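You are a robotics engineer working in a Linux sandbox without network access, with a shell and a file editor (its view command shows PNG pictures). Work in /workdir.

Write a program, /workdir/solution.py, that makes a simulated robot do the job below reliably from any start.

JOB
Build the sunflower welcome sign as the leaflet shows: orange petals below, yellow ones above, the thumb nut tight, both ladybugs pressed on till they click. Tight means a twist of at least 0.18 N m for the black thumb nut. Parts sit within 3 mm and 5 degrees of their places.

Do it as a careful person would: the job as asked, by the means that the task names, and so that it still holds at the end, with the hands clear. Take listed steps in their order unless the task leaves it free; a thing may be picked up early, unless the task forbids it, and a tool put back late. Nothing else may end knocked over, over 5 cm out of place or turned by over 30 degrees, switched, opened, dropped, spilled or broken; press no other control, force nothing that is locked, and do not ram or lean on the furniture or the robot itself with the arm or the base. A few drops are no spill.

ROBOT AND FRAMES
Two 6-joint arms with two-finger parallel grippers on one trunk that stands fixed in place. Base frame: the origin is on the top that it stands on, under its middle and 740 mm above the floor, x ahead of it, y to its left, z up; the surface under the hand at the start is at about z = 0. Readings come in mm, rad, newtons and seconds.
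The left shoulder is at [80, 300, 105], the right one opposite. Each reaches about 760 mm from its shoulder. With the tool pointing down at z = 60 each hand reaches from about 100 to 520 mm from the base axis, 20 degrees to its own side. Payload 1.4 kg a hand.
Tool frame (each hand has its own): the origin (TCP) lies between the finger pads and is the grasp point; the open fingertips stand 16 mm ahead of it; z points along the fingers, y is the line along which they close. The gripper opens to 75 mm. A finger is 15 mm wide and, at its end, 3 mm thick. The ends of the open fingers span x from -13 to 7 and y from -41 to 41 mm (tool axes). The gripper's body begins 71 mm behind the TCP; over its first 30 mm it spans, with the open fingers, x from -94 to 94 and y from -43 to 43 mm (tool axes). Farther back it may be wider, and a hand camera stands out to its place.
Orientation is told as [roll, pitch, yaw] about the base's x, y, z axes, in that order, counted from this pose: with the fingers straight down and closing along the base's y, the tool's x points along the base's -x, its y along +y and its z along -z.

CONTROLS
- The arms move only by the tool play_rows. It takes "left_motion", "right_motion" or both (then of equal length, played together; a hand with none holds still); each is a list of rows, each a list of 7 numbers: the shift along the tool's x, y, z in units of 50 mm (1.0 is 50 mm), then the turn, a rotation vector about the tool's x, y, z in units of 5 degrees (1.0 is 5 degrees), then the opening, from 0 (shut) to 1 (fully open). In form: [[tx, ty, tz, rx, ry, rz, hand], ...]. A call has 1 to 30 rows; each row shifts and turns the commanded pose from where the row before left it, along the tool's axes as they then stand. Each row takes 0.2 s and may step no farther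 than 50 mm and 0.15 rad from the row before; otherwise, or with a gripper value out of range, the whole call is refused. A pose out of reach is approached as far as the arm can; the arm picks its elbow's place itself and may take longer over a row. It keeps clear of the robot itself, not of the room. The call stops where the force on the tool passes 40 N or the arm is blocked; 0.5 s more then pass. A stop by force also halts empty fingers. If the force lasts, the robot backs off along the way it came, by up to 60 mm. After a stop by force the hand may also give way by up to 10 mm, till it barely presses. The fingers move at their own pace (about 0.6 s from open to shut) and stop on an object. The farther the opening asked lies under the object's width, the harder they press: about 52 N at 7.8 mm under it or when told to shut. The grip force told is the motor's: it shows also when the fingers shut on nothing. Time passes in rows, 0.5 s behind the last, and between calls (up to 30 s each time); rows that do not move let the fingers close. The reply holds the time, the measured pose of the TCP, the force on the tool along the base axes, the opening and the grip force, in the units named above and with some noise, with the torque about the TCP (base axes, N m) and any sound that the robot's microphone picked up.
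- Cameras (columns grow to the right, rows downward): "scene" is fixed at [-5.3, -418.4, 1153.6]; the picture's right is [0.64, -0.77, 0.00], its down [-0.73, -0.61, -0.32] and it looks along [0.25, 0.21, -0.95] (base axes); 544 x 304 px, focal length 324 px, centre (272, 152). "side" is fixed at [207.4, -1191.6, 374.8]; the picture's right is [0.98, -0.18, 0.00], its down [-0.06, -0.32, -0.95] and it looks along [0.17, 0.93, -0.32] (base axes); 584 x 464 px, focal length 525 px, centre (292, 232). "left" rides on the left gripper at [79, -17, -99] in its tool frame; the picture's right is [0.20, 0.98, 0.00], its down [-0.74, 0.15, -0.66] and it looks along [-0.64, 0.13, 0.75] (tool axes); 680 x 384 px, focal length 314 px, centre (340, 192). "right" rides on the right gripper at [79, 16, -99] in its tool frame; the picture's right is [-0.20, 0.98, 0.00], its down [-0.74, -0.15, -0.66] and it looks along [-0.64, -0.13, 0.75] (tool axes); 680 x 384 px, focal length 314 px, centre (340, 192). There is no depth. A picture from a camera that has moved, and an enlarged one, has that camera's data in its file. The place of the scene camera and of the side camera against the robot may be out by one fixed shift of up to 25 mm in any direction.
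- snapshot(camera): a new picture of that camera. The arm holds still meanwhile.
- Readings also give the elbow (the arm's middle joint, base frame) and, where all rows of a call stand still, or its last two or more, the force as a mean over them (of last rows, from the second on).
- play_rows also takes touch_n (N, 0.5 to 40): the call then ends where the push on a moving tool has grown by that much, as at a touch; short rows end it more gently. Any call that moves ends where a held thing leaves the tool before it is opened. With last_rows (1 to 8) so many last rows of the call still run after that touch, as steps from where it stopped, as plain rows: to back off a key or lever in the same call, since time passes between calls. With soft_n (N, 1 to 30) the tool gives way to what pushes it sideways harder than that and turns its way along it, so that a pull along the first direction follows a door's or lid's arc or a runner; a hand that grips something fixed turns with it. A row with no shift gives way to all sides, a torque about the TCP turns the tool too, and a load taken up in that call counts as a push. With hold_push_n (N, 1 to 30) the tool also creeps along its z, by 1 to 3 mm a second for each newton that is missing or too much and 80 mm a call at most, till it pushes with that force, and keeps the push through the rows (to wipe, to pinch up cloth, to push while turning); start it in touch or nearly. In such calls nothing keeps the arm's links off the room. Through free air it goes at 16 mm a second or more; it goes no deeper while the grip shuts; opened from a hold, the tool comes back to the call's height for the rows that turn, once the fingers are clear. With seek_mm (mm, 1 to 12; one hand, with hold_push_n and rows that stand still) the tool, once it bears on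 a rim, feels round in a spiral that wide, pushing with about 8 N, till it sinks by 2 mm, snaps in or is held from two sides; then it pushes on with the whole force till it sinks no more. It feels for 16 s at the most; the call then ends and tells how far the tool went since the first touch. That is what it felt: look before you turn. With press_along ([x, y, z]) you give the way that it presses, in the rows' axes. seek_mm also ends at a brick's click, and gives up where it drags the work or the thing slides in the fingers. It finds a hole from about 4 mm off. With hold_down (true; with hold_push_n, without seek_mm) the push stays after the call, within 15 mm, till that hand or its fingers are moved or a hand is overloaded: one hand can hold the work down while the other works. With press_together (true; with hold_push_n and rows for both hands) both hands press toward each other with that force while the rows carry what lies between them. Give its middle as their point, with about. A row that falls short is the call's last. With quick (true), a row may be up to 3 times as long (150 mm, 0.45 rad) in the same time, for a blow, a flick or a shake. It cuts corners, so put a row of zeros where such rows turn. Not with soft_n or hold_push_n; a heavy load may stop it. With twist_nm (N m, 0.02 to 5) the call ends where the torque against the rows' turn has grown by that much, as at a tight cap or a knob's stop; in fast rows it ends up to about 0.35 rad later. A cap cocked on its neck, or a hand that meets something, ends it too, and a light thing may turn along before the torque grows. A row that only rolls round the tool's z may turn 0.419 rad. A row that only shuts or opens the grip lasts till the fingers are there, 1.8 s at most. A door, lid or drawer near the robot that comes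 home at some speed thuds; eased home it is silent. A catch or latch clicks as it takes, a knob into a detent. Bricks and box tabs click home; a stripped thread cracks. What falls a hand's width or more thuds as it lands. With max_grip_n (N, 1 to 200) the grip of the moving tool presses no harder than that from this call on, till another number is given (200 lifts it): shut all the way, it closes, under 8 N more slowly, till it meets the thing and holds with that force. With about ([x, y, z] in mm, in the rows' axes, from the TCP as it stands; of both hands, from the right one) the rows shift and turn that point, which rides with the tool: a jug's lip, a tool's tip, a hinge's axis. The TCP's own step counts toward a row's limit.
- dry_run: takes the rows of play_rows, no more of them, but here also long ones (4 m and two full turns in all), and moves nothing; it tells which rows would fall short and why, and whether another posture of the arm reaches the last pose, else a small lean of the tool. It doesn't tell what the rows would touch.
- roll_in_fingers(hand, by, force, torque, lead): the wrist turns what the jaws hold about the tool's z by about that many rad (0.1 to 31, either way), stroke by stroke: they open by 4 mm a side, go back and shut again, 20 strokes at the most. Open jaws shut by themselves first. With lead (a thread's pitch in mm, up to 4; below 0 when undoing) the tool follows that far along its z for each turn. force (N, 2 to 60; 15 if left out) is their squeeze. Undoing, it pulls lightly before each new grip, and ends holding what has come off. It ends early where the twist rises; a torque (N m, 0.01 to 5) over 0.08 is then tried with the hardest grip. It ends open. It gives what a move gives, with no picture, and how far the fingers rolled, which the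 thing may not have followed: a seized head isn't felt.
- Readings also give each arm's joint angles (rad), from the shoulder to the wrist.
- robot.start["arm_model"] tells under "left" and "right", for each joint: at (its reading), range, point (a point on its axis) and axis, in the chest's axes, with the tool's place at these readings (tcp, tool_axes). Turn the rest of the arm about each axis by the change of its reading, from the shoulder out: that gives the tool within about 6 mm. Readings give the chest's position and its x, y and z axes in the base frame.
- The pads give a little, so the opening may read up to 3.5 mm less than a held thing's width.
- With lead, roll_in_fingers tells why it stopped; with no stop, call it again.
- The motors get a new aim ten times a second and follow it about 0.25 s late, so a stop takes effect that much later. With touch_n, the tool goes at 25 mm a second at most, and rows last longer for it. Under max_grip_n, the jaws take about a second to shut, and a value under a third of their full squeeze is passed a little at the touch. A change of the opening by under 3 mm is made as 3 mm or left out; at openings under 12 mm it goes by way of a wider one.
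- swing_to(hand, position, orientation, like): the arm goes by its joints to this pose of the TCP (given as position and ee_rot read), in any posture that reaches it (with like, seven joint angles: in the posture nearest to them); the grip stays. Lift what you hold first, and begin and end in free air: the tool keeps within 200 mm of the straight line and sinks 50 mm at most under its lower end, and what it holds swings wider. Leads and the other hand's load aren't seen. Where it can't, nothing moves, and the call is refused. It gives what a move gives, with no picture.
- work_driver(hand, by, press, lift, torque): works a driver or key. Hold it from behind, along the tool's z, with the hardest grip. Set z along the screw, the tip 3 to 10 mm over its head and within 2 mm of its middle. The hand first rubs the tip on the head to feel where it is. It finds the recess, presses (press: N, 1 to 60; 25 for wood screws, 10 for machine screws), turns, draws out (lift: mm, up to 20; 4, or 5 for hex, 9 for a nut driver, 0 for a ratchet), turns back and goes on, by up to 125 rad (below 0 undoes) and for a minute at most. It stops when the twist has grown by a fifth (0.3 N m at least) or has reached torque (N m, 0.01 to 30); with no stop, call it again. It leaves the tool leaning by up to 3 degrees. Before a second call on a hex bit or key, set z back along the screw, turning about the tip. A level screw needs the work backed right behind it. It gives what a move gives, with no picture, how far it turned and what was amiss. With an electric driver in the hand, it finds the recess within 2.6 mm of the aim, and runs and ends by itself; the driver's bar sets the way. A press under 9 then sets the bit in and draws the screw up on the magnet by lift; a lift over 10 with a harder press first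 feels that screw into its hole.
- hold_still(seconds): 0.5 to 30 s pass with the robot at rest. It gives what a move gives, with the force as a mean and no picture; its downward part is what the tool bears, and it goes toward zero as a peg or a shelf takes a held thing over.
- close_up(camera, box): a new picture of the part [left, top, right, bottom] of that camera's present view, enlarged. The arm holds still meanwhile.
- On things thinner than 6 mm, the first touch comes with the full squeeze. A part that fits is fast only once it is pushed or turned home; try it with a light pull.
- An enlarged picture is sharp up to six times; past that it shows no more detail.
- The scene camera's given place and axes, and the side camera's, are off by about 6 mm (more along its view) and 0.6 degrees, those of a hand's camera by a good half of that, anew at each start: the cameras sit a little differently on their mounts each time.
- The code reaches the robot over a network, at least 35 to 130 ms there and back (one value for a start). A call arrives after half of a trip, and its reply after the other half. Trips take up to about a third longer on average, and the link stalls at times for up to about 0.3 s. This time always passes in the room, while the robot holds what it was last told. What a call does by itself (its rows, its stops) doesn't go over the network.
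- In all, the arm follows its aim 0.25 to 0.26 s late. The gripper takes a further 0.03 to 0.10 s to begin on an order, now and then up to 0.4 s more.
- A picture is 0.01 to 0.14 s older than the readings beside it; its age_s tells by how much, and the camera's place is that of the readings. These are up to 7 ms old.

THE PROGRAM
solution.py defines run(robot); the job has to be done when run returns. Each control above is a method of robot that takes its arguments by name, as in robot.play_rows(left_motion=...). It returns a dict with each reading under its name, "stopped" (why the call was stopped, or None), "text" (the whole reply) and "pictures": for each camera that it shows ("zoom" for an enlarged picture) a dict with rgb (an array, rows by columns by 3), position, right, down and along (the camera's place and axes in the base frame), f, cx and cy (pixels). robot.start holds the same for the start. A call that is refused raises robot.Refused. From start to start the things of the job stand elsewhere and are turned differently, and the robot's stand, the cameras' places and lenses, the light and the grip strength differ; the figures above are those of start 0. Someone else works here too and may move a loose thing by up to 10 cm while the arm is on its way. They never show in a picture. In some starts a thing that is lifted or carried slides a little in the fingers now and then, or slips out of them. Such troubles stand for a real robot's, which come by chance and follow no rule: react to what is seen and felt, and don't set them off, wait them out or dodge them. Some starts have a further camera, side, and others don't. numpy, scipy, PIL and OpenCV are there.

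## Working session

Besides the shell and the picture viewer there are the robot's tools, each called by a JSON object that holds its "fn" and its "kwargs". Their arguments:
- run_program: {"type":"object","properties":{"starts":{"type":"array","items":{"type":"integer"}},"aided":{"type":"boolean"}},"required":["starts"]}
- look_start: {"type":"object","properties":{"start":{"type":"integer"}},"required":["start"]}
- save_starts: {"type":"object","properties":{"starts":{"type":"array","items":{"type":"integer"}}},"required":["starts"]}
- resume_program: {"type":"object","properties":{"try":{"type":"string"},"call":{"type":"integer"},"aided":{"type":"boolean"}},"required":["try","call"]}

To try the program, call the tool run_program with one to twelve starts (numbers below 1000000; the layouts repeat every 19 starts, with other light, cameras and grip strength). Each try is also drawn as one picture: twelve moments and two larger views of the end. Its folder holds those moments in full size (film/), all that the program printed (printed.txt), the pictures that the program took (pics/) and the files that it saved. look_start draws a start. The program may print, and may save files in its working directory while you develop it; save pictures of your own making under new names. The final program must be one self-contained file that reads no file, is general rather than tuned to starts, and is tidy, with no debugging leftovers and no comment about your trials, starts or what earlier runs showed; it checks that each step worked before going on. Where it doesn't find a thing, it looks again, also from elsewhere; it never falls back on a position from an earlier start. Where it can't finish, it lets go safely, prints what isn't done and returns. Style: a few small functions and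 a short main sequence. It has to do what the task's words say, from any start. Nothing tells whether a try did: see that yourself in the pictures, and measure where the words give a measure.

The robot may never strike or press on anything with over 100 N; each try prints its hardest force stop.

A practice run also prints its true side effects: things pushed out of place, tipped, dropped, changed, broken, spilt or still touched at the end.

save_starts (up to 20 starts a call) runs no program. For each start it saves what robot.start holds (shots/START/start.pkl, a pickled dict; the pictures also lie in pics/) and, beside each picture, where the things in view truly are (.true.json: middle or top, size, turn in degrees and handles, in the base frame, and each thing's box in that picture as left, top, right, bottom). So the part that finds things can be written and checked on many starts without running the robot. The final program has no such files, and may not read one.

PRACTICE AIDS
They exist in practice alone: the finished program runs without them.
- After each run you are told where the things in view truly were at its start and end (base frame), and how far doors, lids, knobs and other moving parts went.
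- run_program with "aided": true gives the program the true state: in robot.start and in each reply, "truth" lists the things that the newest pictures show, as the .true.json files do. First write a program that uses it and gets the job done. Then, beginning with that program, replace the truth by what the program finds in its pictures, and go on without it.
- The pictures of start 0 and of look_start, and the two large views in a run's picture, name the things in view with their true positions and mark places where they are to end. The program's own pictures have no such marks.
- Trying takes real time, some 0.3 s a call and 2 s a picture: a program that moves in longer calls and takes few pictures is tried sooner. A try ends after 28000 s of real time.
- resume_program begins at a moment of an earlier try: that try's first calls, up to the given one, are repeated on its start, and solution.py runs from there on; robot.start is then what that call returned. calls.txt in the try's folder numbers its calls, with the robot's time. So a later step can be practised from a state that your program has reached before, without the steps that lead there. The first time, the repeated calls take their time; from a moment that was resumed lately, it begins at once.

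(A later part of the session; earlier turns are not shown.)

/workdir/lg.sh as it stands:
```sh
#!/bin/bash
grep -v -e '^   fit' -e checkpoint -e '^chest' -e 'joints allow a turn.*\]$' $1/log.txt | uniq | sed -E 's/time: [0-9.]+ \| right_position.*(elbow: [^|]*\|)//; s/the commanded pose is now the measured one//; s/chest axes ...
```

```bash
cd /workdir; grep -h HEARD runs/029*/log.txt | awk '{print $3,$4}' | sed 's/[0-9.]*$//' | sort | uniq -c; for s in 10 16 8 18 0; do ./lg.sh runs/029_start$s 150 | grep -v -e STOP -e BEAR -e stroke -e width -e ' down T' ; done
```

```text
     13 snap 
start 10
leaf right cost 5.9 [ 353. -745. 0. 0. 69.] r 533 grip [ -7. 0. 4. 32. 180.] open 57.5 t 63.5
 UNSETTLED [-0.93 2.33 -3.2 ]
Trying again: the hand does not get right above the leaf
leaf right cost 7.2 [ 353. -747. 0. 0. 70.] r 534 grip [ -8. 0. 5. 39. 180.] open 57.5 t 100.1
 ferry [ 205. -554. 0. 0. 154.] grip [ -11. -0. 6. 39. -178.] 0.93 t 130.9
leaf right cost 0.8 [ 205. -554. 0. 0. 154.] r 293 grip [ -5. 0. 2. 0. 180.] open 57.5 t 156.9
 seat [ 250. -431. 16. 0. -109.] grip [ -7. 0. 2. 1. 180.] 0.94 t 184.0
 lined [-0.1 -0.8 22.6 0. 0.1 -0.2] 0.9 [ 0. -1. 8. -2. -2. 2.]
 sink [-0.2 1. 0.1 -0.1 -0. 0.1] [0.8, 0.3, 0.5] 209.7
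 sits 0.9 [ 0.2 -0. -0.3 0.6 -0.3 -0.2] 1.0 406
TUG leaf right cost 4.3 [ 561. -751. 0. 0. -129.] t 214.8
 UNSETTLED [ 2.07 -2.29 4.72]
leaf right cost 5.4 [ 463. -704. 0. 0. -132.] r 570 grip [-2. 2. 8. 43. 41.] open 74 t 266.9
Trying again: the fingers did not get the leaf
 HUNT30 leaf [ 463. -703. 0. 0. -131.] -> [ 474. -705. 4. 15. -127.] 0.13 443 322.2
leaf right cost 8.5 [ 473. -756. 0. 0. -77.] r 615 grip [-2. 0. 5. 39. 0.] open 57.5 t 322.2
 seat [ 391. -434. 16. 0. -73.] grip [-3. -0. 6. 39. 1.] 0.99 t 361.4
 lined [ 0.2 -0.8 22. -0.3 0.3 -0.3] 0.95 [ 0. 1. 6. -4. -1. 3.]
 sink [ 1.5 -0.3 10.9 0.1 -0.7 0.1] [-1.3, -0.4, 1.5] 386.9
 sink [ 1.8 0.4 10.8 0.3 -0.6 0. ] [-1.1, 0.7, 2.0] 394.8
 sink [ 0.1 -0.6 10.8 0.2 -0.5 -0.1] [0.0, 1.4, 2.2] 402.8
 sink [ 0.1 -0. 10.9 0.2 -0.3 0.2] [-0.8, 0.4, 1.3] 410.8
 sink [ 0.2 -0.1 0.8 0.1 -0.1 0. ] [0.5, -0.6, 0.4] 421.9
 sits 2.2 [-1.5 0.1 0.2 -0.6 -0.2 0.6] 0.84 298
ladybug right cost 0.9 [ 336. -562. -0. 0. -0.] r 381 grip [ 0. 0. 2. 0. -150.] open 34 t 427.1
 seat [ 251. -431. 27. 0. -151.] grip [ -1. -1. 4. 0. -150.] 0.73 t 458.9
 lined [-0.3 -1. 10.3 0.1 -0.1 0.2] 0.86 [-2. -3. 11. -7. -1. -3.]
 light 2.6 [ 3.4 -1.6 6. -0.1 -0.1 -0.3] [-0.3, 0.4, 2.0] False
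 f8 [ 2.4 -2.7 5.2 -0.4 0.1 -0.1] [0.6, 0.7, 7.4] False
 f22 [ 2.7 -3.3 3.7 -0.7 0.2 -0.2] [-0.3, 0.2, 20.7] False
 light 2 [ 1.3 -0.7 5.9 0. 0.1 -0.1] [-1.6, 0.4, 0.8] False
 f8 [ 1. -1.7 5.4 -0.2 0.3 -0.1] [0.2, -0.2, 7.1] False
 f22 [ 1.1 -2.4 3.5 -0.4 0.3 -0.1] [0.0, -0.5, 19.4] False
 light 1.4 [ 0.8 -0.5 6.1 0.1 0. -0.2] [0.0, -0.4, 1.8] False
 f8 [ 0.2 -1.5 5.1 -0.2 0.2 -0.2] [1.0, -0.3, 7.3] False
 f22 [ 0.5 -2. 3.2 -0.5 0.1 -0.3] [-0.7, 0.1, 20.9] False
 light 0.8 [ 1.2 -0.2 6. -0. -0.1 -0.1] [-0.2, 0.2, 0.6] False
 f8 [ 0.7 -1.3 5.1 -0.3 0.2 -0.1] [-0.4, -0.2, 6.3] False
 f22 [ 0.3 -1.6 3.8 -0.5 0.3 -0.1] [0.0, -0.6, 20.6] False
 light 0 [ 1. -0.2 5.9 0.2 -0.1 -0.2] [-0.3, -0.4, 2.7] False
 f8 [-0. -1.3 4.8 -0.1 0.2 -0.1] [-0.8, 0.9, 8.1] False
 f22 [ 0.4 -1.8 3.1 -0.5 -0. -0.1] [-0.1, 1.2, 21.2] False
 light -0.8 [ 0.4 -0.4 5.8 0.1 -0.1 -0.1] [-0.3, -0.5, 1.7] False
 f8 [-0.6 -1.3 5. -0.1 0. -0.1] [0.8, -0.2, 7.4] False
 f22 [-0.5 -1.7 3.8 -0.3 0.1 -0.1] [0.0, -1.4, 20.4] False
 lined [ 0.3 -0.2 12.3 0.1 0.1 0.4] 0.84 [-7. -7. 16. -9. -1. -6.]
 light 2.6 [-2.8 0.3 2.7 -0.1 -0.1 0.1] [-0.4, 0.6, -0.8] False
 f8 [-2.7 -0.9 -0.2 -0.4 0.2 -0.2] [0.2, -0.2, 0.9] False
 HEARD : snap 609.6
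 f22 [-3.3 -1.7 -4. -0.8 0. 0.1] [1.2, 0.3, 14.9] True
 end [-0.9 -1. -2.7 -0.4 -0.1 0.2] [0.4, 0.6, -4.2] True
 sits 1.2 [-0.7 -0.2 -0.5 -1.1 0.4 0.1] 0.98 152
TUG ladybug right cost 5.8 [ 681. -567. -0. 0. 0.] t 618.8
ladybug right cost 3.2 [ 552. -533. -0. 0. 0.] r 544 grip [ 1. 1. 3. 16. -150.] open 34 t 676.3
 seat [ 390. -434. 27. 0. -121.] grip [ -2. -1. 5. 16. -150.] 0.71 t 707.1
 lined [ 0.3 -1. 12.5 -0.1 -0.4 0.1] 0.69 [ -4. -8. 20. -14. -2. -6.]
 light 2.6 [-1.4 1.4 3.2 0. 0. 0. ] [0.1, 0.1, -0.6] False
 f8 [-2.2 0.2 -0.6 -0.7 0.5 -0.1] [0.6, -1.0, 5.0] False
 HEARD : snap 746.0
 f17 [-2.6 -1.1 -3.2 -1. 0.6 -0.1] [0.4, 0.7, 14.0] True
 end [-2.2 1.2 0.2 -0. 0.1 0.5] [1.3, -0.2, 0.0] True
 sits 1.3 [-0.3 0.2 0.9 -0.4 1.2 -0.1] 0.98 149
thumb nut right cost 1.0 [ 246. -658. 0. 0. -0.] r 403 grip [-0. 0. 3. 0. 30.] open 43 t 755.1
 seat [ 322. -266. 73. 0. -121.] grip [-1. -0. 3. 1. 30.] 0.79 t 783.8
 lined [ 0.1 0.6 9.1 0.1 -0.1 0.1] 0.81 [ -2. -8. 20. -10. 4. -5.]
 sink [ 0.3 -1.2 -0.4 -0.4 -0.2 -0.3] [0.6, 0.1, 0.0] 811.0
 sits 1.0 [ 0.1 0.5 -0.4 1.1 0.8 -0.1] 0.83 207
TIME UP
99.009329498 255
start 16
leaf right cost 1.1 [ 128. -694. -0. 0. -90.] r 399 grip [-5. 0. 2. 0. 0.] open 57.5 t 66.3
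 seat [ 243. -436. 16. 0. -108.] grip [-3. -0. 4. 1. 1.] 0.92 t 106.5
 lined [ 0.5 0.7 24.8 0.1 -0.2 -0. ] 0.89 [ 3. -0. 6. -1. 3. -1.]
 sink [-0.5 -0.1 11.4 0.2 0. -0.1] [0.6, 0.8, 4.6] 133.1
 sink [-0.6 0.4 0.4 -0.1 0. -0. ] [-1.1, -0.1, 1.4] 144.2
 sits 1.5 [ 0.1 0.5 -0. 1. 0.6 0.4] 0.94 382
leaf right cost 7.8 [ 381. -791. -0. 0. 91.] r 586 grip [ -8. 0. 5. 39. 180.] open 57.5 t 149.6
 UNSETTLED [-1.77 0.5 -1.78]
 ferry [ 121. -550. 0. 0. 177.] grip [ -12. -0. 4. 39. -178.] 0.99 t 187.8
leaf right cost 1.0 [ 121. -550. 0. 0. 177.] r 256 grip [-5. 0. 2. 0. 0.] open 57.5 t 214.3
 seat [ 383. -434. 16. 0. -71.] grip [-5. -0. 4. 0. 0.] 0.84 t 246.2
 lined [ 0.4 -0.7 23.8 -0.2 -0.1 0.1] 0.89 [ 2. 6. 7. -4. 2. -2.]
 sink [ 0.4 1.7 11.4 0.4 -0.3 0. ] [-0.9, 0.5, 0.8] 274.3
 sink [ 0.4 1.2 11.4 0.4 -0.4 0.1] [0.0, 0.8, 1.4] 282.2
 sink [ 0.9 1.3 11.3 0.6 -0.4 -0. ] [-0.1, 0.2, 2.0] 290.2
 sink [ 0.4 1. 11.6 0.4 -0.2 0. ] [0.0, 0.0, 0.5] 298.1
 sink [ 0.6 1.3 1.5 0.5 -0.3 0. ] [-1.6, -0.1, 1.3] 309.2
 sits 1.9 [-0.9 0.2 0.7 -0.8 0.2 0.4] 0.93 385
ladybug right cost 1.3 [ 508. -460. 0. 0. -0.] r 475 grip [ 1. -0. 3. 11. -30.] open 34 t 314.9
 seat [ 243. -436. 27. 0. 1.] grip [ 1. -1. 7. 13. -30.] 0.9 t 348.6
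 lined [ 0.1 -0.6 11.7 0.1 0.1 0.2] 0.87 [ 5. 4. 2. -2. 5. 5.]
 light 2.6 [-1.5 2.9 6.1 -0. -0.1 0.1] [-0.6, -0.6, 1.9] False
 f8 [-2. 2.9 5.2 -0. -0.1 -0.1] [0.5, 0.1, 7.1] False
 f22 [-2.7 3.5 3.7 0.3 0.2 -0. ] [-0.9, 0.2, 20.8] False
 light 2 [-0.7 2.5 6. -0. -0.1 0.3] [-1.0, 0.4, 0.5] False
 f8 [-1.4 2.6 5.3 0. 0. 0.2] [-0.4, 1.0, 8.0] False
 f22 [-2. 3.4 4. 0.3 0.2 0.2] [0.9, 0.8, 20.7] False
 light 1.4 [-0.7 1.8 5.9 0.1 0.1 0.1] [0.7, -1.4, 0.7] False
 f8 [-1. 2.3 5.6 0.2 0.2 0.1] [0.1, -1.1, 7.8] False
 f22 [-2.3 2.7 4.1 0.3 0.3 0. ] [0.1, -0.1, 21.3] False
 light 0.8 [-0.3 1.2 6.1 -0.2 -0. 0.1] [-0.8, 0.4, 2.1] False
 f8 [-1. 1.3 5.2 -0.1 -0. 0. ] [0.4, -0.4, 7.2] False
 f22 [-1.8 2. 3.2 0.2 0.4 -0.1] [-1.1, 0.6, 20.5] False
 light 0 [ 0.5 -0.7 3.5 -0.2 -0.2 0.1] [0.1, 0.1, 0.1] False
 f8 [ 0.3 -0.1 1.8 0.1 0.1 0.2] [1.7, -0.3, 1.6] False
 HEARD : snap 440.6
 f22 [-0.4 0.7 -2.7 0.3 0.3 0.2] [0.6, -1.2, 13.3] True
 end [ 0.1 -0.5 -1.5 0.1 0.1 0.2] [0.1, -0.2, -3.1] True
 sits 1.0 [ 0.4 -0.4 -0.5 1. -0.6 0.1] 0.9 145
TUG ladybug right cost 4.1 [ 601. -722. 0. 0. 0.] t 449.5
 UNSETTLED [ 1.8 -2.35 5.1 ]
 SEARCH ladybug 512.4
ladybug right cost 4.6 [ 513. -613. 0. 0. 0.] r 551 grip [ 1. -1. 4. 23. -30.] open 34 t 521.7
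 seat [ 382. -434. 27. 0. 0.] grip [ 2. -1. 4. 25. -30.] 0.9 t 576.9
 lined [-0.4 -0.1 12.4 0.2 0. 0. ] 0.95 [ 8. 10. -7. 10. 5. 8.]
 light 2.6 [ 1.6 -1.7 5.2 0.1 -0.1 -0. ] [0.8, 0.9, 0.7] False
 f8 [ 0.1 -0.7 -0.6 0.4 0.4 -0. ] [1.9, -0.9, 1.2] False
 HEARD : snap 614.3
 f17 [-1.6 0.9 -4.2 0.7 1. -0. ] [2.2, -0.1, 12.3] True
 end [ 1. -1.1 -1.1 -0.1 0.3 0.1] [2.4, 0.2, -0.2] True
 sits 1.6 [ 0.7 -0.4 -0.7 1.4 1.4 0. ] 0.89 146
thumb nut right cost 1.4 [ 203. -763. -0. 0. -0.] r 484 grip [ 0. -1. 4. 11. -60.] open 43 t 623.4
 seat [ 311. -269. 72. 0. 60.] grip [ 1. -1. 4. 10. -60.] 0.94 t 661.1
 lined [ 0.7 -0.8 10.5 -0.2 -0.7 -0. ] 0.92 [ 3. 13. -10. 10. -0. 4.]
 sink [ 0.7 -1.4 5.3 -0.3 -0.3 0. ] [-1.6, 0.3, 1.3] 682.9
 sink [ 1.8 0.4 -0.1 0.2 -0.6 0.1] [0.2, 0.2, -1.1] 693.2
 sits 0.8 [ 0.1 0.5 -0. -0.6 0.5 0. ] 0.89 197
TIME UP
105.712966614 253
start 8
leaf right cost 4.8 [ 216. -814. 0. 0. 96.] r 537 grip [ -7. 0. 4. 23. 180.] open 57.5 t 64.5
Trying again: the leaf is not where it was
leaf right cost 6.0 [ 143. -859. 0. 0. 103.] r 565 grip [ -7. 0. 4. 32. 180.] open 57.5 t 84.4
 ferry [185. -92. 0. 0. -82.] grip [ -6. 0. 5. 32. 180.] 0.97 t 114.3
leaf right cost 0.7 [185. -92. 0. 0. -82.] r 242 grip [ -5. 0. 2. 0. 180.] open 57.5 t 145.2
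 seat [ 236. -438. 16. 0. -106.] grip [ -6. 0. 2. 1. 180.] 0.83 t 172.8
 lined [-0.6 0.7 22.6 0. 0.2 0.2] 0.92 [ 4. 6. -2. 2. -1. 1.]
 sink [ 0.9 -0.8 8.6 0.1 -0.1 -0.4] [-0.8, 0.4, 0.0] 200.9
 sink [ 0.9 -0.8 -0.5 0. 0. 0. ] [-0.6, 1.5, 0.7] 212.0
 sits 1.7 [-0.8 -0. -0. 0.1 -0.8 0.8] 0.99 409
TUG leaf right cost 3.2 [ 419. -850. 0. 0. -153.] t 217.4
leaf right cost 4.3 [ 355. -771. 0. 0. -149.] r 555 grip [ -7. 1. 5. 25. -29.] open 74 t 260.4
 UNSETTLED [ 0.43 -1.32 3.3 ]
 ferry [ 233. -554. 0. 0. 48.] grip [ -1. -1. 6. 23. -11.] 0.82 t 306.9
leaf right cost 1.0 [ 233. -554. 0. 0. 48.] r 307 grip [-5. 0. 2. 0. 0.] open 57.5 t 338.6
 seat [ 375. -434. 16. 0. -70.] grip [-5. -0. 2. 1. 0.] 0.96 t 365.0
 lined [-0.3 -1.1 23.2 0.4 -0. 0.1] 0.84 [ 0. 13. -7. 3. 1. -2.]
 sink [-0. 0.1 11.3 0.3 -0.1 0.1] [1.8, -0.1, 2.3] 393.1
 sink [-0.1 1. 0.9 0.2 -0. -0.1] [-1.0, -0.5, 0.7] 404.3
 sits 2.4 [-1. 0.5 0.3 -1.4 0.4 0.6] 0.85 397
ladybug right cost 0.9 [ 242. -652. -0. 0. 0.] r 396 grip [-0. 0. 2. 0. 30.] open 34 t 409.6
 seat [ 236. -438. 28. 0. 32.] grip [-0. 0. 4. 0. 30.] 0.9 t 440.7
 lined [-0.4 0.3 10.1 0.1 0.2 -0.1] 0.87 [-1. 9. -1. -1. -1. -2.]
 light 2.6 [ 1. 0.5 3.1 0.4 0.5 -0.1] [-0.8, 0.4, -0.4] False
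 f8 [ 1.6 1.1 1. 0.5 0.2 -0.2] [0.0, -1.3, 0.6] False
 HEARD : snap 474.1
 f22 [ 1.3 2. -3.7 1. 0.3 -0.3] [-0.3, 0.5, 14.1] True
 end [ 0.2 0.8 -2.1 0.4 0.1 -0.2] [0.1, 0.1, -4.6] True
 sits 0.7 [ 0.1 0. 0.4 0.6 -0.9 0.1] 0.96 147
ladybug right cost 3.5 [ 547. -714. -0. 0. -0.] r 639 grip [ 2. -2. 6. 46. -43.] open 34 t 483.2
 seat [ 375. -434. 27. 0. 31.] grip [ 3. -3. 8. 46. -43.] 0.77 t 530.5
 lined [ 0.9 -0.8 11. 0.2 -0.4 0. ] 0.71 [ 3. 14. -2. -3. 3. 2.]
 light 2.6 [ 2.7 -1.4 7.5 -0.5 -0.3 -0.2] [-0.9, -0.4, 0.8] False
 f8 [ 1.5 -0. 5.7 -0.1 -0. -0.3] [0.0, 0.4, 6.8] False
Trying again: stopped in row 4 (right hand): the arm was blocked; 
 seat [ 375. -434. 27. 0. 32.] grip [ 4. -3. 8. 47. -43.] 0.77 t 590.4
 lined [-0.2 0.3 12.1 0. -0.2 0. ] 0.77 [2. 4. 5. 2. 3. 1.]
 light 2.6 [-1.3 -0.6 7.4 -0.6 -0.3 0. ] [-0.6, 0.9, 0.5] False
 f8 [-1.8 0.7 5.5 -0.3 -0.2 -0.2] [-0.5, 1.8, 7.6] False
Trying again: stopped in row 4 (right hand): the arm was blocked; 
 ferry [ 114. -666. 0. 0. 14.] grip [ 4. -3. 8. 48. -43.] 0.8 t 647.7
ladybug right cost 1.4 [ 114. -666. 0. 0. 14.] r 370 grip [ 0. 0. 2. 0. -90.] open 34 t 688.5
 seat [ 375. -434. 27. 0. 121.] grip [ 0. 1. 4. 1. -90.] 0.72 t 718.2
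 lined [ 0.5 -0.1 8.5 0.4 -0.5 -0. ] 0.79 [ 1. 6. 1. 3. -1. -1.]
 light 2.6 [-1. 3. 4.8 -0.1 0. -0.2] [-2.4, 0.8, -0.3] False
 f8 [-1. 2.5 3.9 -0.2 -0.2 -0.1] [-0.6, 0.4, 5.7] False
 f22 [-0.8 2.3 2.6 -0.2 -0.4 -0.1] [0.6, 0.4, 20.5] False
 light 2 [-2.4 0.5 5.2 -0.1 0.1 0.1] [-0.2, 0.3, -0.4] False
 f8 [-2.2 0.3 3.9 -0.4 -0. -0. ] [1.3, -1.8, 7.0] False
 f22 [-1.8 0.8 2.2 -0.4 -0.3 -0.1] [1.4, 0.1, 21.9] False
 light 1.4 [-1.9 0.4 5.2 -0.3 0.1 -0. ] [-0.2, 0.0, -0.2] False
 f8 [-1.4 -0.3 3.9 -0.4 0. -0. ] [1.1, 0.8, 6.5] False
 f22 [-1. -0.1 2.6 -0.4 -0.3 -0.1] [-0.1, 0.5, 21.3] False
 light 0.8 [-0.2 0.6 4.6 0. 0.1 -0. ] [-1.1, 0.5, 0.2] False
 f8 [ 0.5 -1.2 -2.4 -0.2 -0.4 -0. ] [0.6, -1.6, 1.5] False
 HEARD : snap 794.7
 f17 [ 0.2 -1.3 -3.9 -0.2 -0.4 -0. ] [1.4, -1.4, 12.7] True
 end [-0.3 -0.7 -2.9 0.2 -0. 0.1] [0.5, 0.5, -1.1] True
 sits 0.7 [-0.2 -0.3 0.1 -0.8 0.9 0.1] 0.91 148
thumb nut right cost 2.4 [ 525. -519. -0. 0. 0.] r 513 grip [-0. -1. 4. 16. 90.] open 43 t 803.8
 seat [ 300. -270. 72. 0. 32.] grip [-0. -0. 5. 17. 89.] 0.65 t 832.5
 lined [ 1.1 0.2 10.4 0.2 0. -0.1] 0.68 [ 8. 7. -3. 3. -2. 6.]
 sink [-0. -1.3 2.3 -0.5 0.2 0.1] [0.4, 1.0, 2.5] 865.2
 sits 1.6 [-0.3 1.3 0.1 -0.7 -0.5 0. ] 0.11 192
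Trying again: the thumb nut may not sit right
 HUNT70 thumb nut [ 300. -269. 73. 1. 32.] -> [ 314. -275. 31. 86. -114.] 0.75 269 891.7
 sits 69.3 [ -1.1 13.4 -41.8 -84.3 -15.5 -7.3] 0.75 192
 SEARCH thumb nut 891.7
 HUNT86 thumb nut [-39. 454. 0. 0. 0.] -> [ 60. 353. 19. 46. 15.] 0.15 244 1022.1
 HUNT90 thumb nut [ 397. -968. -0. 0. -0.] -> [ 393. -968. 0. 7. -0.] 0.32 314 1033.0
 HUNT94 thumb nut [ 300. -246. 100. 0. -89.] -> [ 326. -281. 32. 94. 74.] 0.71 175 1050.6
TIME UP
218.937008688 517
start 18
leaf right cost 4.1 [ 195. -736. 0. 0. -26.] r 456 grip [-4. 0. 3. 11. 0.] open 57.5 t 57.5
 ferry [223. -28. 0. 0. 139.] grip [-4. 0. 4. 12. -0.] 0.92 t 96.6
leaf right cost 1.0 [223. -28. 0. 0. 139.] r 317 grip [ -4. -0. 3. 9. 180.] open 57.5 t 127.4
 seat [ 229. -235. 16. 0. 162.] grip [ -6. -0. 3. 10. -179.] 0.93 t 159.0
Trying again: stopped in row 13 (right hand): the held thing left the tool; 
 HUNT23 leaf [ 229. -229. 59. 1. 161.] -> [ 218. -224. 26. 22. 131.] 0.46 446 181.6
leaf right cost 2.7 [ 332. -771. 0. 0. 45.] r 544 grip [-5. -0. 4. 25. 8.] open 57.5 t 181.6
 ferry [ 207. -122. 0. 0. 120.] grip [-4. -0. 5. 25. 6.] 0.93 t 231.5
leaf right cost 0.9 [ 207. -122. 0. 0. 120.] r 230 grip [ -4. -0. 3. 9. 180.] open 57.5 t 262.6
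 seat [ 229. -237. 16. 0. 162.] grip [ -6. 0. 2. 9. -179.] 0.84 t 295.8
 lined [ 3. -0. 24. 0.1 -0.7 -0.2] 0.71 [ 2. 10. 0. 7. -4. 4.]
 sink [ 2.4 -0.8 16.9 -0.3 -0.2 -0.1] [0.9, 0.0, 6.4] 330.9
 sink [ 2.5 -0.5 17.4 -0.1 -0.6 -0.2] [-1.5, 1.2, 3.6] 339.3
 sink [ 1.8 0.5 17.5 0. -0.4 0.4] [-0.1, 1.1, 3.5] 347.4
 sink [ 1.2 -1. 17.5 -0.7 0.3 -0.3] [-0.4, 1.4, 3.1] 355.4
 sink [ 3. 0.1 17.5 0.1 -0.8 -0.1] [-1.4, 1.6, 2.2] 363.5
 sink [-0.1 0.9 17.5 0.1 -0.1 0. ] [0.1, 0.7, 3.8] 371.6
 sink [ 1.3 -1.4 17.4 -0.5 -0.1 -0.1] [-0.3, 2.5, 3.9] 379.6
 sink [ 1.4 1.6 17.2 0.4 -0.2 0.1] [-1.0, 1.3, 3.3] 387.7
 sink [-1.4 -1. 17.3 -0. 0.6 -0.2] [-1.5, -0.1, 3.6] 395.8
 sink [ 1.9 -0.4 17.4 0. -0.4 -0.1] [-1.9, 1.4, 2.6] 403.8
 down False [-0.3 0.6 17.4 0. -0.4 0.2] [-1.9, 1.4, 2.6]
 lined [-0.5 1.1 23.5 0.1 0.1 -0.1] 0.82 [-1. 9. -1. -3. 2. 0.]
 sink [-0.4 0.1 11.6 -0. 0.2 0. ] [-0.5, -0.4, 3.3] 436.9
 sink [ 0.1 -1. 11.4 -0.3 0.1 -0.2] [0.6, -1.3, 4.3] 444.9
 sink [-0.4 -1.1 11.4 -0.1 0.1 0.1] [0.9, -0.2, 5.4] 453.0
 sink [-0.7 -0.9 11.5 -0.3 0.4 -0. ] [1.3, -0.5, 4.4] 461.0
 sink [ 0.6 -0.5 11.3 -0.2 -0.1 -0.1] [0.1, -0.4, 4.6] 469.1
 sink [-1.8 -0.7 11.3 -0.6 0.5 -0. ] [1.5, -0.2, 5.7] 477.2
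 sink [ 0.3 -0.6 11.4 -0.2 -0. -0.1] [0.2, -0.5, 4.6] 485.2
 sink [-0.3 -0.3 11.2 -0.2 0.2 -0.1] [1.0, -1.4, 4.4] 493.3
 sink [-2.3 -0.8 11.3 -0.4 0.7 -0.2] [1.2, -0.1, 4.9] 501.3
 sink [ 0.6 -0.5 11.3 -0.1 -0.1 0.1] [0.3, 0.8, 4.2] 509.5
 down False [-1.6 0.4 11.3 -0.1 -0.1 0.4] [0.3, 0.8, 4.2]
Trying again: the leaf does not go down
 seat [ 229. -378. 16. 0. -162.] grip [ -6. -0. 2. 5. -180.] 0.8 t 511.9
 lined [-0.6 -0.5 23.6 -0.1 0.3 -0.1] 0.98 [ 1. 7. 2. -4. -1. 3.]
 sink [-0.6 0.1 1.2 0.2 0. 0.5] [0.7, 0.3, 1.5] 537.5
 sits 4.0 [-1.2 0. -0.6 -1.8 -2.5 1.3] 0.99 398
 SEARCH leaf 543.4
 HUNT56 leaf [ 421. -310. 100. 0. 179.] -> [ 344. -172. 115. 42. 12.] 0.47 26 665.5
 HUNT60 leaf [ 261. -308. 100. 0. 179.] -> [ 231. -238. 16. 0. 161.] 0.88 868 689.1
 sits 1.1 [ 0.6 -0.3 0. 0.4 0.3 -0.3] 0.88 0
ladybug right cost 2.4 [ 540. -487. 0. 0. 0.] r 514 grip [-0. -1. 3. 16. 90.] open 34 t 689.1
 UNSETTLED [-1.7 0.62 -3.54]
Trying again: the hand does not get right above the ladybug
ladybug right cost 3.7 [ 539. -486. 0. 0. -0.] r 514 grip [ 1. -1. 4. 23. -30.] open 34 t 721.4
 seat [ 230. -378. 28. 0. -91.] grip [ 0. -0. 5. 24. -30.] 0.91 t 765.0
 lined [ 0.7 -0.1 12.5 -0.4 0.2 0.1] 0.68 [ 7. 4. 5. -0. 0. 8.]
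 light 2.6 [ 2.2 -2.1 5.3 -0.2 -0.1 0.3] [-0.3, 0.5, 0.7] False
 f8 [ 0.6 -1. 0.7 0.2 0.3 0.2] [0.6, -0.2, 1.8] False
 HEARD : snap 818.2
 f22 [-0.1 -0.5 -3.6 0. 0.6 0.2] [1.4, -0.1, 12.6] True
 end [-0.3 -2.1 -2.3 -0.7 0.4 0.3] [0.3, -1.6, -4.3] True
 sits 1.7 [ 0.9 -0.6 -0.7 1.2 -1. 0.1] 0.85 133
ladybug right cost 3.9 [ 537. -576. 0. 0. -0.] r 551 grip [-0. -2. 4. 23. 90.] open 34 t 828.1
 seat [ 232. -237. 28. 0. -1.] grip [-0. 3. 6. 24. 90.] 0.74 t 885.0
 lined [-0.8 0.8 11.3 0.1 0.5 -0. ] 0.67 [ 6. 9. -2. -1. -4. 6.]
 light 2.6 [-2.9 -5.2 7.5 -0.9 0.1 0.3] [-0.6, 0.9, 1.9] False
 f8 [-2.6 -2.7 5.5 -0.2 -0.2 0.3] [0.4, -0.3, 9.6] False
 f22 [-2.3 -1.3 4. 0.1 -0.3 0. ] [0.4, -0.2, 21.0] False
 light 2 [-2. -2.9 7.5 -0.6 0.2 0.2] [0.0, 0.3, 1.8] False
 f8 [-1.8 -1. 5.7 0. 0.1 -0. ] [0.6, 0.4, 8.4] False
 f22 [-1.2 0.1 4.1 0.4 -0. -0.3] [-0.1, 1.6, 23.5] False
 light 1.4 [-2.4 -3.7 7.6 -0.8 0.2 0.1] [0.6, 0.0, 1.2] False
 f8 [-1.8 -1.9 5.6 -0.1 0.1 -0.3] [-0.4, -0.3, 7.8] False
 f22 [-1.4 -0.5 3.9 0.3 -0.1 -0.3] [0.8, 0.2, 21.6] False
 light 0.8 [-2. -2.7 7.2 -0.5 0.1 0.1] [-0.9, -0.6, 1.1] False
 f8 [-1.4 -1. 5.5 0.1 0.1 -0.2] [-1.0, -0.8, 6.7] False
 f22 [-1. 0.6 4. 0.6 -0. -0.4] [-1.1, -0.7, 21.1] False
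 light 0 [-1.3 -1.9 7.5 -0.5 0.2 0.1] [-0.7, 0.6, 1.5] False
 f8 [-0.8 -0.3 5.3 0.1 0.1 -0.1] [-0.2, 0.8, 7.9] False
 HEARD : snap 992.1
 f22 [ 1.7 6.8 -3.5 2. -0.5 -0.3] [-1.2, -0.3, 18.0] True
 end [ 1.7 3.1 -0.6 0.9 -0.4 -0.4] [-1.0, 1.6, -0.3] True
 sits 1.0 [-0.4 0.2 0.6 -0.1 1. 0.3] 0.88 136
TIME UP
178.479867972 499
start 0
leaf right cost 3.1 [ 33. -454. 0. 0. -7.] r 156 grip [-5. 0. 2. 0. 0.] open 57.5 t 58.9
 seat [ 418. -329. 16. 0. -16.] grip [-4. -0. 3. 0. -1.] 0.99 t 95.0
 lined [ 0.6 0.7 24.3 0. 0.1 0.1] 0.93 [-1. 4. 0. 0. 2. 1.]
 sink [-0.8 0.9 0.9 0.1 0. 0.2] [1.6, 0.0, 1.8] 126.8
 sits 1.2 [-0.5 -0.4 0.2 -0.1 0.6 0.2] 0.96 395
TUG leaf right cost 3.4 [ 620. -656. 0. 0. 76.] t 132.1
leaf right cost 4.0 [ 524. -622. 0. 0. 77.] r 564 grip [ -5. -0. 5. 44. -171.] open 57.5 t 181.5
 UNSETTLED [ 1.27 -0.98 5.51]
Trying again: the hand does not get right above the leaf
leaf right cost 4.2 [ 524. -625. 0. 0. 80.] r 566 grip [ 1. -0. 5. 20. 5.] open 57.5 t 212.1
 ferry [ 214. -455. 0. 0. -141.] grip [ 2. -0. 6. 24. 3.] 0.76 t 253.3
leaf right cost 1.0 [ 214. -455. 0. 0. -141.] r 218 grip [-5. 0. 2. 0. 0.] open 57.5 t 283.9
 seat [ 413. -190. 16. 0. 20.] grip [-4. -0. 3. 0. 0.] 0.91 t 309.5
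 lined [ 0.2 0.3 24.6 0.4 -0.2 0.1] 0.99 [ 0. -4. 6. 0. 0. -1.]
 sink [-0.5 -0.5 0.7 0.1 -0.2 -0. ] [0.2, 0.5, 1.2] 337.8
 sits 1.4 [-0. 0.6 0.2 0.3 1. -0.1] 0.96 394
ladybug right cost 1.0 [ 307. -433. 0. 0. -0.] r 280 grip [ 0. 0. 2. 0. -120.] open 34 t 343.1
 seat [ 417. -329. 28. 0. -148.] grip [ 0. -0. 4. 1. -120.] 0.64 t 374.1
 lined [-1.5 -1.2 12.9 0.7 0.7 0. ] 0.65 [ 1. -3. 13. -3. -1. 6.]
 light 2.6 [0.4 0.1 5.9 0.4 0.4 0.1] [-0.2, -0.4, -0.6] False
 f8 [ 1.4 -1.1 3.7 -0. 0.3 0. ] [1.3, -0.1, 8.5] False
 f22 [ 1.4 -2.2 1.6 -0.3 0.3 0.1] [0.9, -0.7, 19.5] False
 light 2 [ 0.3 -0.5 4.8 0.1 0.1 0. ] [-0.6, 0.6, 1.3] False
 f8 [-0.9 -1.6 -2.5 -0.2 0.3 0.1] [1.0, -0.2, 3.0] False
 HEARD : snap 432.4
 f17 [-1. -2.2 -4.8 -0.4 0.2 0.1] [0.5, 1.1, 11.2] True
 end [-0.3 -0.5 -2.8 -0.1 0. 0.2] [-2.4, 0.2, -2.7] True
 sits 0.9 [-0.6 0.1 0.3 -0.4 -0.9 0. ] 0.98 149
ladybug right cost 3.0 [ 459. -646. 0. 0. -0.] r 528 grip [ 1. -1. 4. 23. -30.] open 34 t 442.2
 seat [ 412. -189. 28. 0. 62.] grip [ -0. 0. 5. 23. -30.] 0.9 t 476.8
 lined [ 0.6 0.2 11.7 0.3 0.6 -0.1] 0.79 [-3. -6. 15. -5. 2. 3.]
 light 2.6 [ 3.1 1. 5.9 -0.1 -0.1 0.1] [0.3, 0.6, 0.3] False
 f8 [2.7 2.1 4.2 0.1 0.1 0.2] [0.7, 1.3, 9.6] False
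 f22 [-1.6 5. -0.2 0.8 1. 0. ] [-0.1, -0.5, 20.2] False
Trying again: row 1 steps farther than a row can; nothing moved
 seat [ 413. -189. 27. 0. 32.] grip [ -1. 1. 5. 25. -30.] 0.83 t 512.7
 lined [-0.8 -0.4 12.1 -0.2 0.1 0.2] 0.89 [ 1. -5. 14. -0. 2. 4.]
 light 2.6 [ 1.8 2.5 5.6 -0.1 -0.3 -0. ] [-0.3, -0.8, 1.7] False
 f8 [ 0.3 1.8 4.3 0.1 -0.1 -0.1] [-0.2, 0.8, 7.4] False
 f22 [-3.1 3.9 0.8 0.5 1. 0. ] [-2.9, -0.8, 20.6] False
Trying again: row 1 steps farther than a row can; nothing moved
 seat [ 413. -190. 27. 0. 92.] grip [ -1. 1. 5. 26. -31.] 0.95 t 546.5
 lined [ 0.5 0.6 9.8 0. -0.4 0. ] 0.77 [-2. -4. 18. -9. 3. 4.]
 light 2.6 [ 0.4 -0.9 4.6 -0.1 -0.1 0.2] [-1.1, 0.3, -0.8] False
 f8 [-0.9 -0.3 -1.1 0.7 0. -0. ] [1.6, 0.8, 2.1] False
 HEARD : snap 604.5
 f17 [-1.5 1.5 -4.2 1.2 0.3 0.1] [-0.3, 1.1, 11.4] True
 end [ 0.5 -0.9 -1.3 0.1 0.2 0.2] [0.6, 0.5, -2.6] True
 sits 1.5 [ 0.4 -0.5 -0.6 1.4 1.8 0. ] 0.97 145
thumb nut right cost 1.5 [ 196. -520. 0. 0. 0.] r 258 grip [ 0. 0. 3. 0. -150.] open 43 t 613.7
 seat [ 249. -265. 72. 0. 152.] grip [ -1. -1. 3. 1. -150.] 0.91 t 648.2
 lined [ 0.2 -0.2 10.3 -0.2 0.2 -0.1] 0.81 [-2. -5. 14. -3. 0. 4.]
 sink [ 0.8 0.2 0.1 0.2 -0.2 0.2] [0.3, 0.1, -0.7] 672.4
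 sits 2.0 [-0.4 -0.5 -1.5 -1.4 -0.2 0.1] 0.87 197
TIME UP
107.99252254 252
```

```bash
cd /workdir; grep -A14 '^thumb nut right' runs/029_start8/log.txt | cut -c1-200; grep -A9 '^ladybug right cost 0.9' runs/029_start10/log.txt | cut -c1-200;  grep -A9 '^ladybug right cost 1.0' runs/029_start0/log.txt | cut -c1-200; grep -A12 '^ladybug right cost 7.3' runs/029_start5/log.txt | cut -c1-200; for s in 1 3 12; do ./lg.sh runs/029_start$s 150 | grep -v -e BEAR -e stroke -e width -e ' down T' | grep -e sink -e Try -e UNS -e HUNT -e SEAR -e STOP -e start -e star | awk '!/sink/ || $0 !~ /xxx/' ; done | cut -c1-170
```

```text
thumb nut right cost 2.4 [ 525. -519.   -0.    0.    0.] r 513 grip [-0. -1.  4. 16. 90.] open 43 t 803.8
   fit60 [-0.1 -0.6  0.1 -0.  -0.   0.1] [ 0.  -0.3  0.   0.  -0.   0. ] bo0.71/267 le0.64/260 la0.80/112 th0.61/203
    width 30.0 grip [-0. -0.  5. 16. 90.]
== checkpoint 326
   fit61 [ 0.1 -0.2  0.5  0.   0.   0. ] [-0.1 -0.1  0.   0.  -0.   0. ] bo0.58/271 le0.45/218 la0.62/63 th0.65/203
  seat [ 300. -270.   72.    0.   32.] grip [-0. -0.  5. 17. 89.] 0.65 t 832.5
   fit62 [-0.3  0.6 -0.2 -0.   0.1  0. ] [-0.1  0.3 -0.  -0.   0.  -0.1] bo0.93/1030 th0.59/196 ye0.95/192 ye0.91/142
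   fit63 [ 0.2  0.7  0.  -0.1  0.1  0.1] [-0.2  0.1 -0.  -0.   0.   0.1] bo0.93/1014 th0.68/192 ye0.99/193 ye0.90/140
   fit64 [-0.2  0.3 -0.   0.   0.   0. ] [ 0.   0.2 -0.  -0.  -0.   0. ] bo0.91/1025 th0.67/192 ye0.98/197 ye0.94/148
   fit65 [ 0.2  0.4  0.1 -0.   0.1  0.1] [-0.1  0.1 -0.  -0.  -0.   0.1] bo0.94/1011 th0.68/192 ye0.96/195 ye0.92/145
    lined [ 1.1  0.2 10.4  0.2  0.  -0.1] 0.68 [ 8.  7. -3.  3. -2.  6.]
      sink [-0.  -1.3  2.3 -0.5  0.2  0.1] [0.4, 1.0, 2.5] 865.2
    down True [-0.  -1.3  2.3 -0.5  0.2  0.1] [0.4, 1.0, 2.5]
   fit66 [ 0.2  0.1 -0.1 -0.1  0.  -0. ] [ 0.1  0.  -0.  -0.  -0.  -0. ] bo0.89/972 th0.11/192 or0.99/128 or0.89/153 ye1.00/184 ye0.67/115
    sits 1.6 [-0.3  1.3  0.1 -0.7 -0.5  0. ] 0.11 192
ladybug right cost 0.9 [ 336. -562.   -0.    0.   -0.] r 381 grip [   0.    0.    2.    0. -150.] open 34 t 427.1
   fit36 [ 0.8 -0.3 -0.6 -0.1 -0.1 -0.1] [ 0.1 -0.3 -0.   0.   0.  -0.1] bo0.98/498 le0.64/336 la0.81/155
    width 21.5 grip [   0.    0.    3.    0. -150.]
== checkpoint 184
   fit37 [ 0.5 -0.1 -0.4 -0.  -0.1 -0. ] [ 0.  -0.1 -0.   0.   0.  -0. ] bo0.99/493 le0.59/299 la0.73/143
  seat [ 251. -431.   27.    0. -151.] grip [  -1.   -1.    4.    0. -150.] 0.73 t 458.9
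   fit38 [-0.3 -0.1 -0.8  0.1 -0.1  0. ] [ 0.1 -0.  -0.  -0.   0.   0.1] bo0.91/939 le0.98/350 le0.97/236 la0.86/141 or0.39/142
   fit39 [-0.5 -0.1 -0.6  0.1 -0.1 -0. ] [ 0.2 -0.1 -0.  -0.   0.  -0. ] bo0.96/938 le0.94/399 le0.99/239 la0.86/143 or0.42/139
    lined [-0.3 -1.  10.3  0.1 -0.1  0.2] 0.86 [-2. -3. 11. -7. -1. -3.]
       light 2.6 [ 3.4 -1.6  6.  -0.1 -0.1 -0.3] [-0.3, 0.4, 2.0] False
ladybug right cost 1.0 [ 307. -433.    0.    0.   -0.] r 280 grip [   0.    0.    2.    0. -120.] open 34 t 343.1
   fit32 [ 0.5 -0.2 -0.4 -0.1  0.1 -0. ] [-0.  -0.2 -0.  -0.   0.   0. ] bo0.98/429 la0.79/146
    width 21.4 grip [  -0.    0.    2.    0. -120.]
== checkpoint 154
   fit33 [-0.1  0.2  0.1 -0.   0.   0.1] [-0.   0.1  0.  -0.   0.   0. ] bo1.00/399 la0.60/133
  seat [ 417. -329.   28.    0. -148.] grip [   0.   -0.    4.    1. -120.] 0.64 t 374.1
   fit34 [ 0.2 -0.5 -1.4  0.2  0.1 -0. ] [-0. -0. -0. -0.  0. -0.] bo0.95/1115 le0.91/359 le0.65/99 la0.70/131 or0.86/222
   fit35 [ 0.1 -0.3 -0.9  0.2 -0.1 -0. ] [-0.  0. -0. -0.  0. -0.] bo0.94/1072 le0.96/370 le0.74/51 la0.72/130 or0.96/238
   fit36 [-0.  -0.1 -0.4  0.1 -0.1 -0. ] [ 0. -0. -0. -0.  0. -0.] bo0.96/1078 le0.92/369 le0.77/53 la0.66/130 or0.80/226
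   fit37 [ 0.1 -0.2 -0.6  0.  -0.  -0. ] [-0.1  0.  -0.  -0.  -0.  -0. ] bo0.92/1066 le0.97/366 le0.63/73 la0.63/130 or1.00/236
ladybug right cost 7.3 [ 541. -428.    0.    0.   -0.] r 497 grip [   1.    1.    3.   16. -120.] open 34 t 932.6
   fit61 [-0.5  0.4  0.1  0.1 -0.1 -0. ] [-0.1 -0.3 -0.   0.   0.   0. ] bo0.09/276 le0.43/170 la0.97/62 la0.94/144 th0.00/124
    width 20.9 grip [   1.    1.    4.   16. -120.]
== checkpoint 385
   fit62 [-0.4  0.4  0.3 -0.  -0.  -0.1] [-0.1 -0.2  0.   0.   0.   0. ] bo0.15/235 le0.28/73 la0.62/134 th0.15/188 th0.16/175
  seat [ 153. -384.   27.    0.   63.] grip [   1.    1.    4.   16. -120.] 0.63 t 977.5
   fit63 [-1.3  0.2  0.4 -0.1 -0.5  0. ] [-0.2 -0.1  0.  -0.   0.  -0. ] bo0.97/653 le0.78/103 le0.79/335 la0.46/128
Trying again: the ladybug does not show in the fingers
== checkpoint 390
TIME UP
== checkpoint 390
131.961822077 287
start 1
 sink [ 0.1 0.2 0.1 0.1 0.1 -0.1] [-0.4, -0.7, 1.1] 128.9
 sink [-0. 0.8 -0.2 -0. 0. -0.1] [0.6, -0.4, -0.4] 188.2
 sink [ 0.1 0.2 0. 0.2 -0. 0.1] [0.2, 0.5, 0.4] 244.8
 sink [ 0.5 0.6 0.4 0. -0.3 0.2] [-0.7, 0.5, 0.4] 300.5
 sink [ 0.7 -0.6 2.1 -0.2 0.1 0.1] [0.2, -0.8, -0.3] 365.5
 sink [ 0.2 -0.6 -0.2 -0.1 0.1 -0.1] [-0.1, -0.7, 0.5] 508.3
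star plate right cost 5.2 [ 608. -655. 0. 0. 41.] r 653 grip [ -0. -3. 11. 45. -68.] open 46 t 513.7
 UNSETTLED [-1.58 1.41 -9.35]
Trying again: the hand does not get right above the star plate
star plate right cost 6.0 [ 606. -657. 0. 0. 41.] r 652 grip [ -0. -3. 13. 45. -82.] open 46 t 552.4
Trying again: the robot is in its own way
Trying again: the robot is in its own way
Trying again: the robot is in its own way
Trying again: the robot is in its own way
Trying again: the robot is in its own way
Trying again: the robot is in its own way
Trying again: the robot is in its own way
Trying again: the robot is in its own way
Trying again: the robot is in its own way
Trying again: the robot is in its own way
Trying again: the robot is in its own way
Trying again: the robot is in its own way
Trying again: the robot is in its own way
Trying again: the robot is in its own way
Trying again: the robot is in its own way
Trying again: the robot is in its own way
Trying again: the robot is in its own way
Trying again: the robot is in its own way
Trying again: the robot is in its own way
Trying again: the robot is in its own way
Trying again: the robot is in its own way
Trying again: the robot is in its own way
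GAVE UP star plate
start 3
 sink [-0.2 -0.2 -0.3 0. 0.3 -0. ] [-0.6, 1.3, -0.6] 126.0
 sink [-0.5 -0.8 -0.2 -0. 0.1 0.2] [1.0, -0.9, 0.8] 207.4
 sink [-0.9 -0.4 0.4 0.3 0.2 -0.1] [0.5, -0.3, 0.5] 283.6
 sink [ 0.6 -1.1 0.4 -0.2 -0.3 -0.1] [0.8, -0.7, 0.7] 351.9
 sink [ 0.6 0.2 -0. -0.1 0.1 0.1] [-0.7, 0.8, -1.4] 426.1
 UNSETTLED [1. 0.23 3.03]
 sink [ 0.2 0.9 0.7 0. -0.1 -0.1] [-0.3, -0.7, 0.1] 562.8
star plate right cost 1.5 [ 421. -412. 0. 0. 32.] r 377 grip [ 1. -0. 9. 11. -30.] open 46 t 568.2
 sink [ 0.7 0. 13.1 0. -0.4 -0.1] [-0.3, 0.0, 1.4] 638.5
 sink [ 0.4 -0.2 0.9 0. -0.4 0.1] [-1.0, -0.8, -0.3] 652.6
 sink [-1. 1.1 1.4 -0. 0.5 0. ] [0.4, 0.0, 0.1] 712.7
 sink [-0.5 -0.4 1.4 -0. 0.5 0.1] [0.0, 0.0, -0.1] 782.9
 sink [ 0.6 -0.2 0. -0.5 0. -0.1] [-1.5, 1.3, -0.7] 850.7
 sink [ 0.4 -0.9 -0.1 0.1 0.1 -0. ] [-0.8, 0.4, 0.3] 912.6
start 12
 sink [-0.3 -0.4 -0. 0.1 0.3 -0.1] [-0.3, -0.5, 1.3] 140.1
 sink [ 0.2 0. -0.5 0. 0.2 -0.1] [-0.9, -0.2, 1.7] 195.7
 sink [ 1. -0.4 0.5 -0.2 -0. 0.1] [-0.1, -0.6, 0.7] 263.8
 sink [-0. -0.3 0.1 0. 0.2 0.1] [-0.1, -0.6, -0.5] 391.8
Trying again: the orange petal is not where it was
 sink [-1.7 0.9 8.7 0.3 -0. -0. ] [0.2, 0.8, 1.8] 541.9
 sink [ 0.2 -0.2 -0.5 0. -0. 0.1] [-0.5, -0.2, 0.1] 552.8
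 sink [-0.3 0.3 0.1 0.1 -0.2 0.1] [-0.4, 0.8, 0.2] 680.0
star plate right cost 1.3 [ 341. -549. -0. 0. 56.] r 375 grip [0. 0. 8. 0. 0.] open 46 t 685.5
 sink [-0. 0.3 -0.3 -0.1 -0. 0.3] [0.5, 0.7, 0.7] 763.9
 sink [ 0.3 0.1 -0.6 -0.2 -0. -0.3] [-0.5, -0.6, 0.2] 838.7
 sink [-0.1 -0.7 0.2 0. -0.1 0. ] [0.3, 0.3, 0.9] 908.2
 sink [-1. -0.2 -0.5 -0.1 0.1 0. ] [-1.4, -0.1, -0.6] 980.5
Trying again: the yellow petal is not where it was
```

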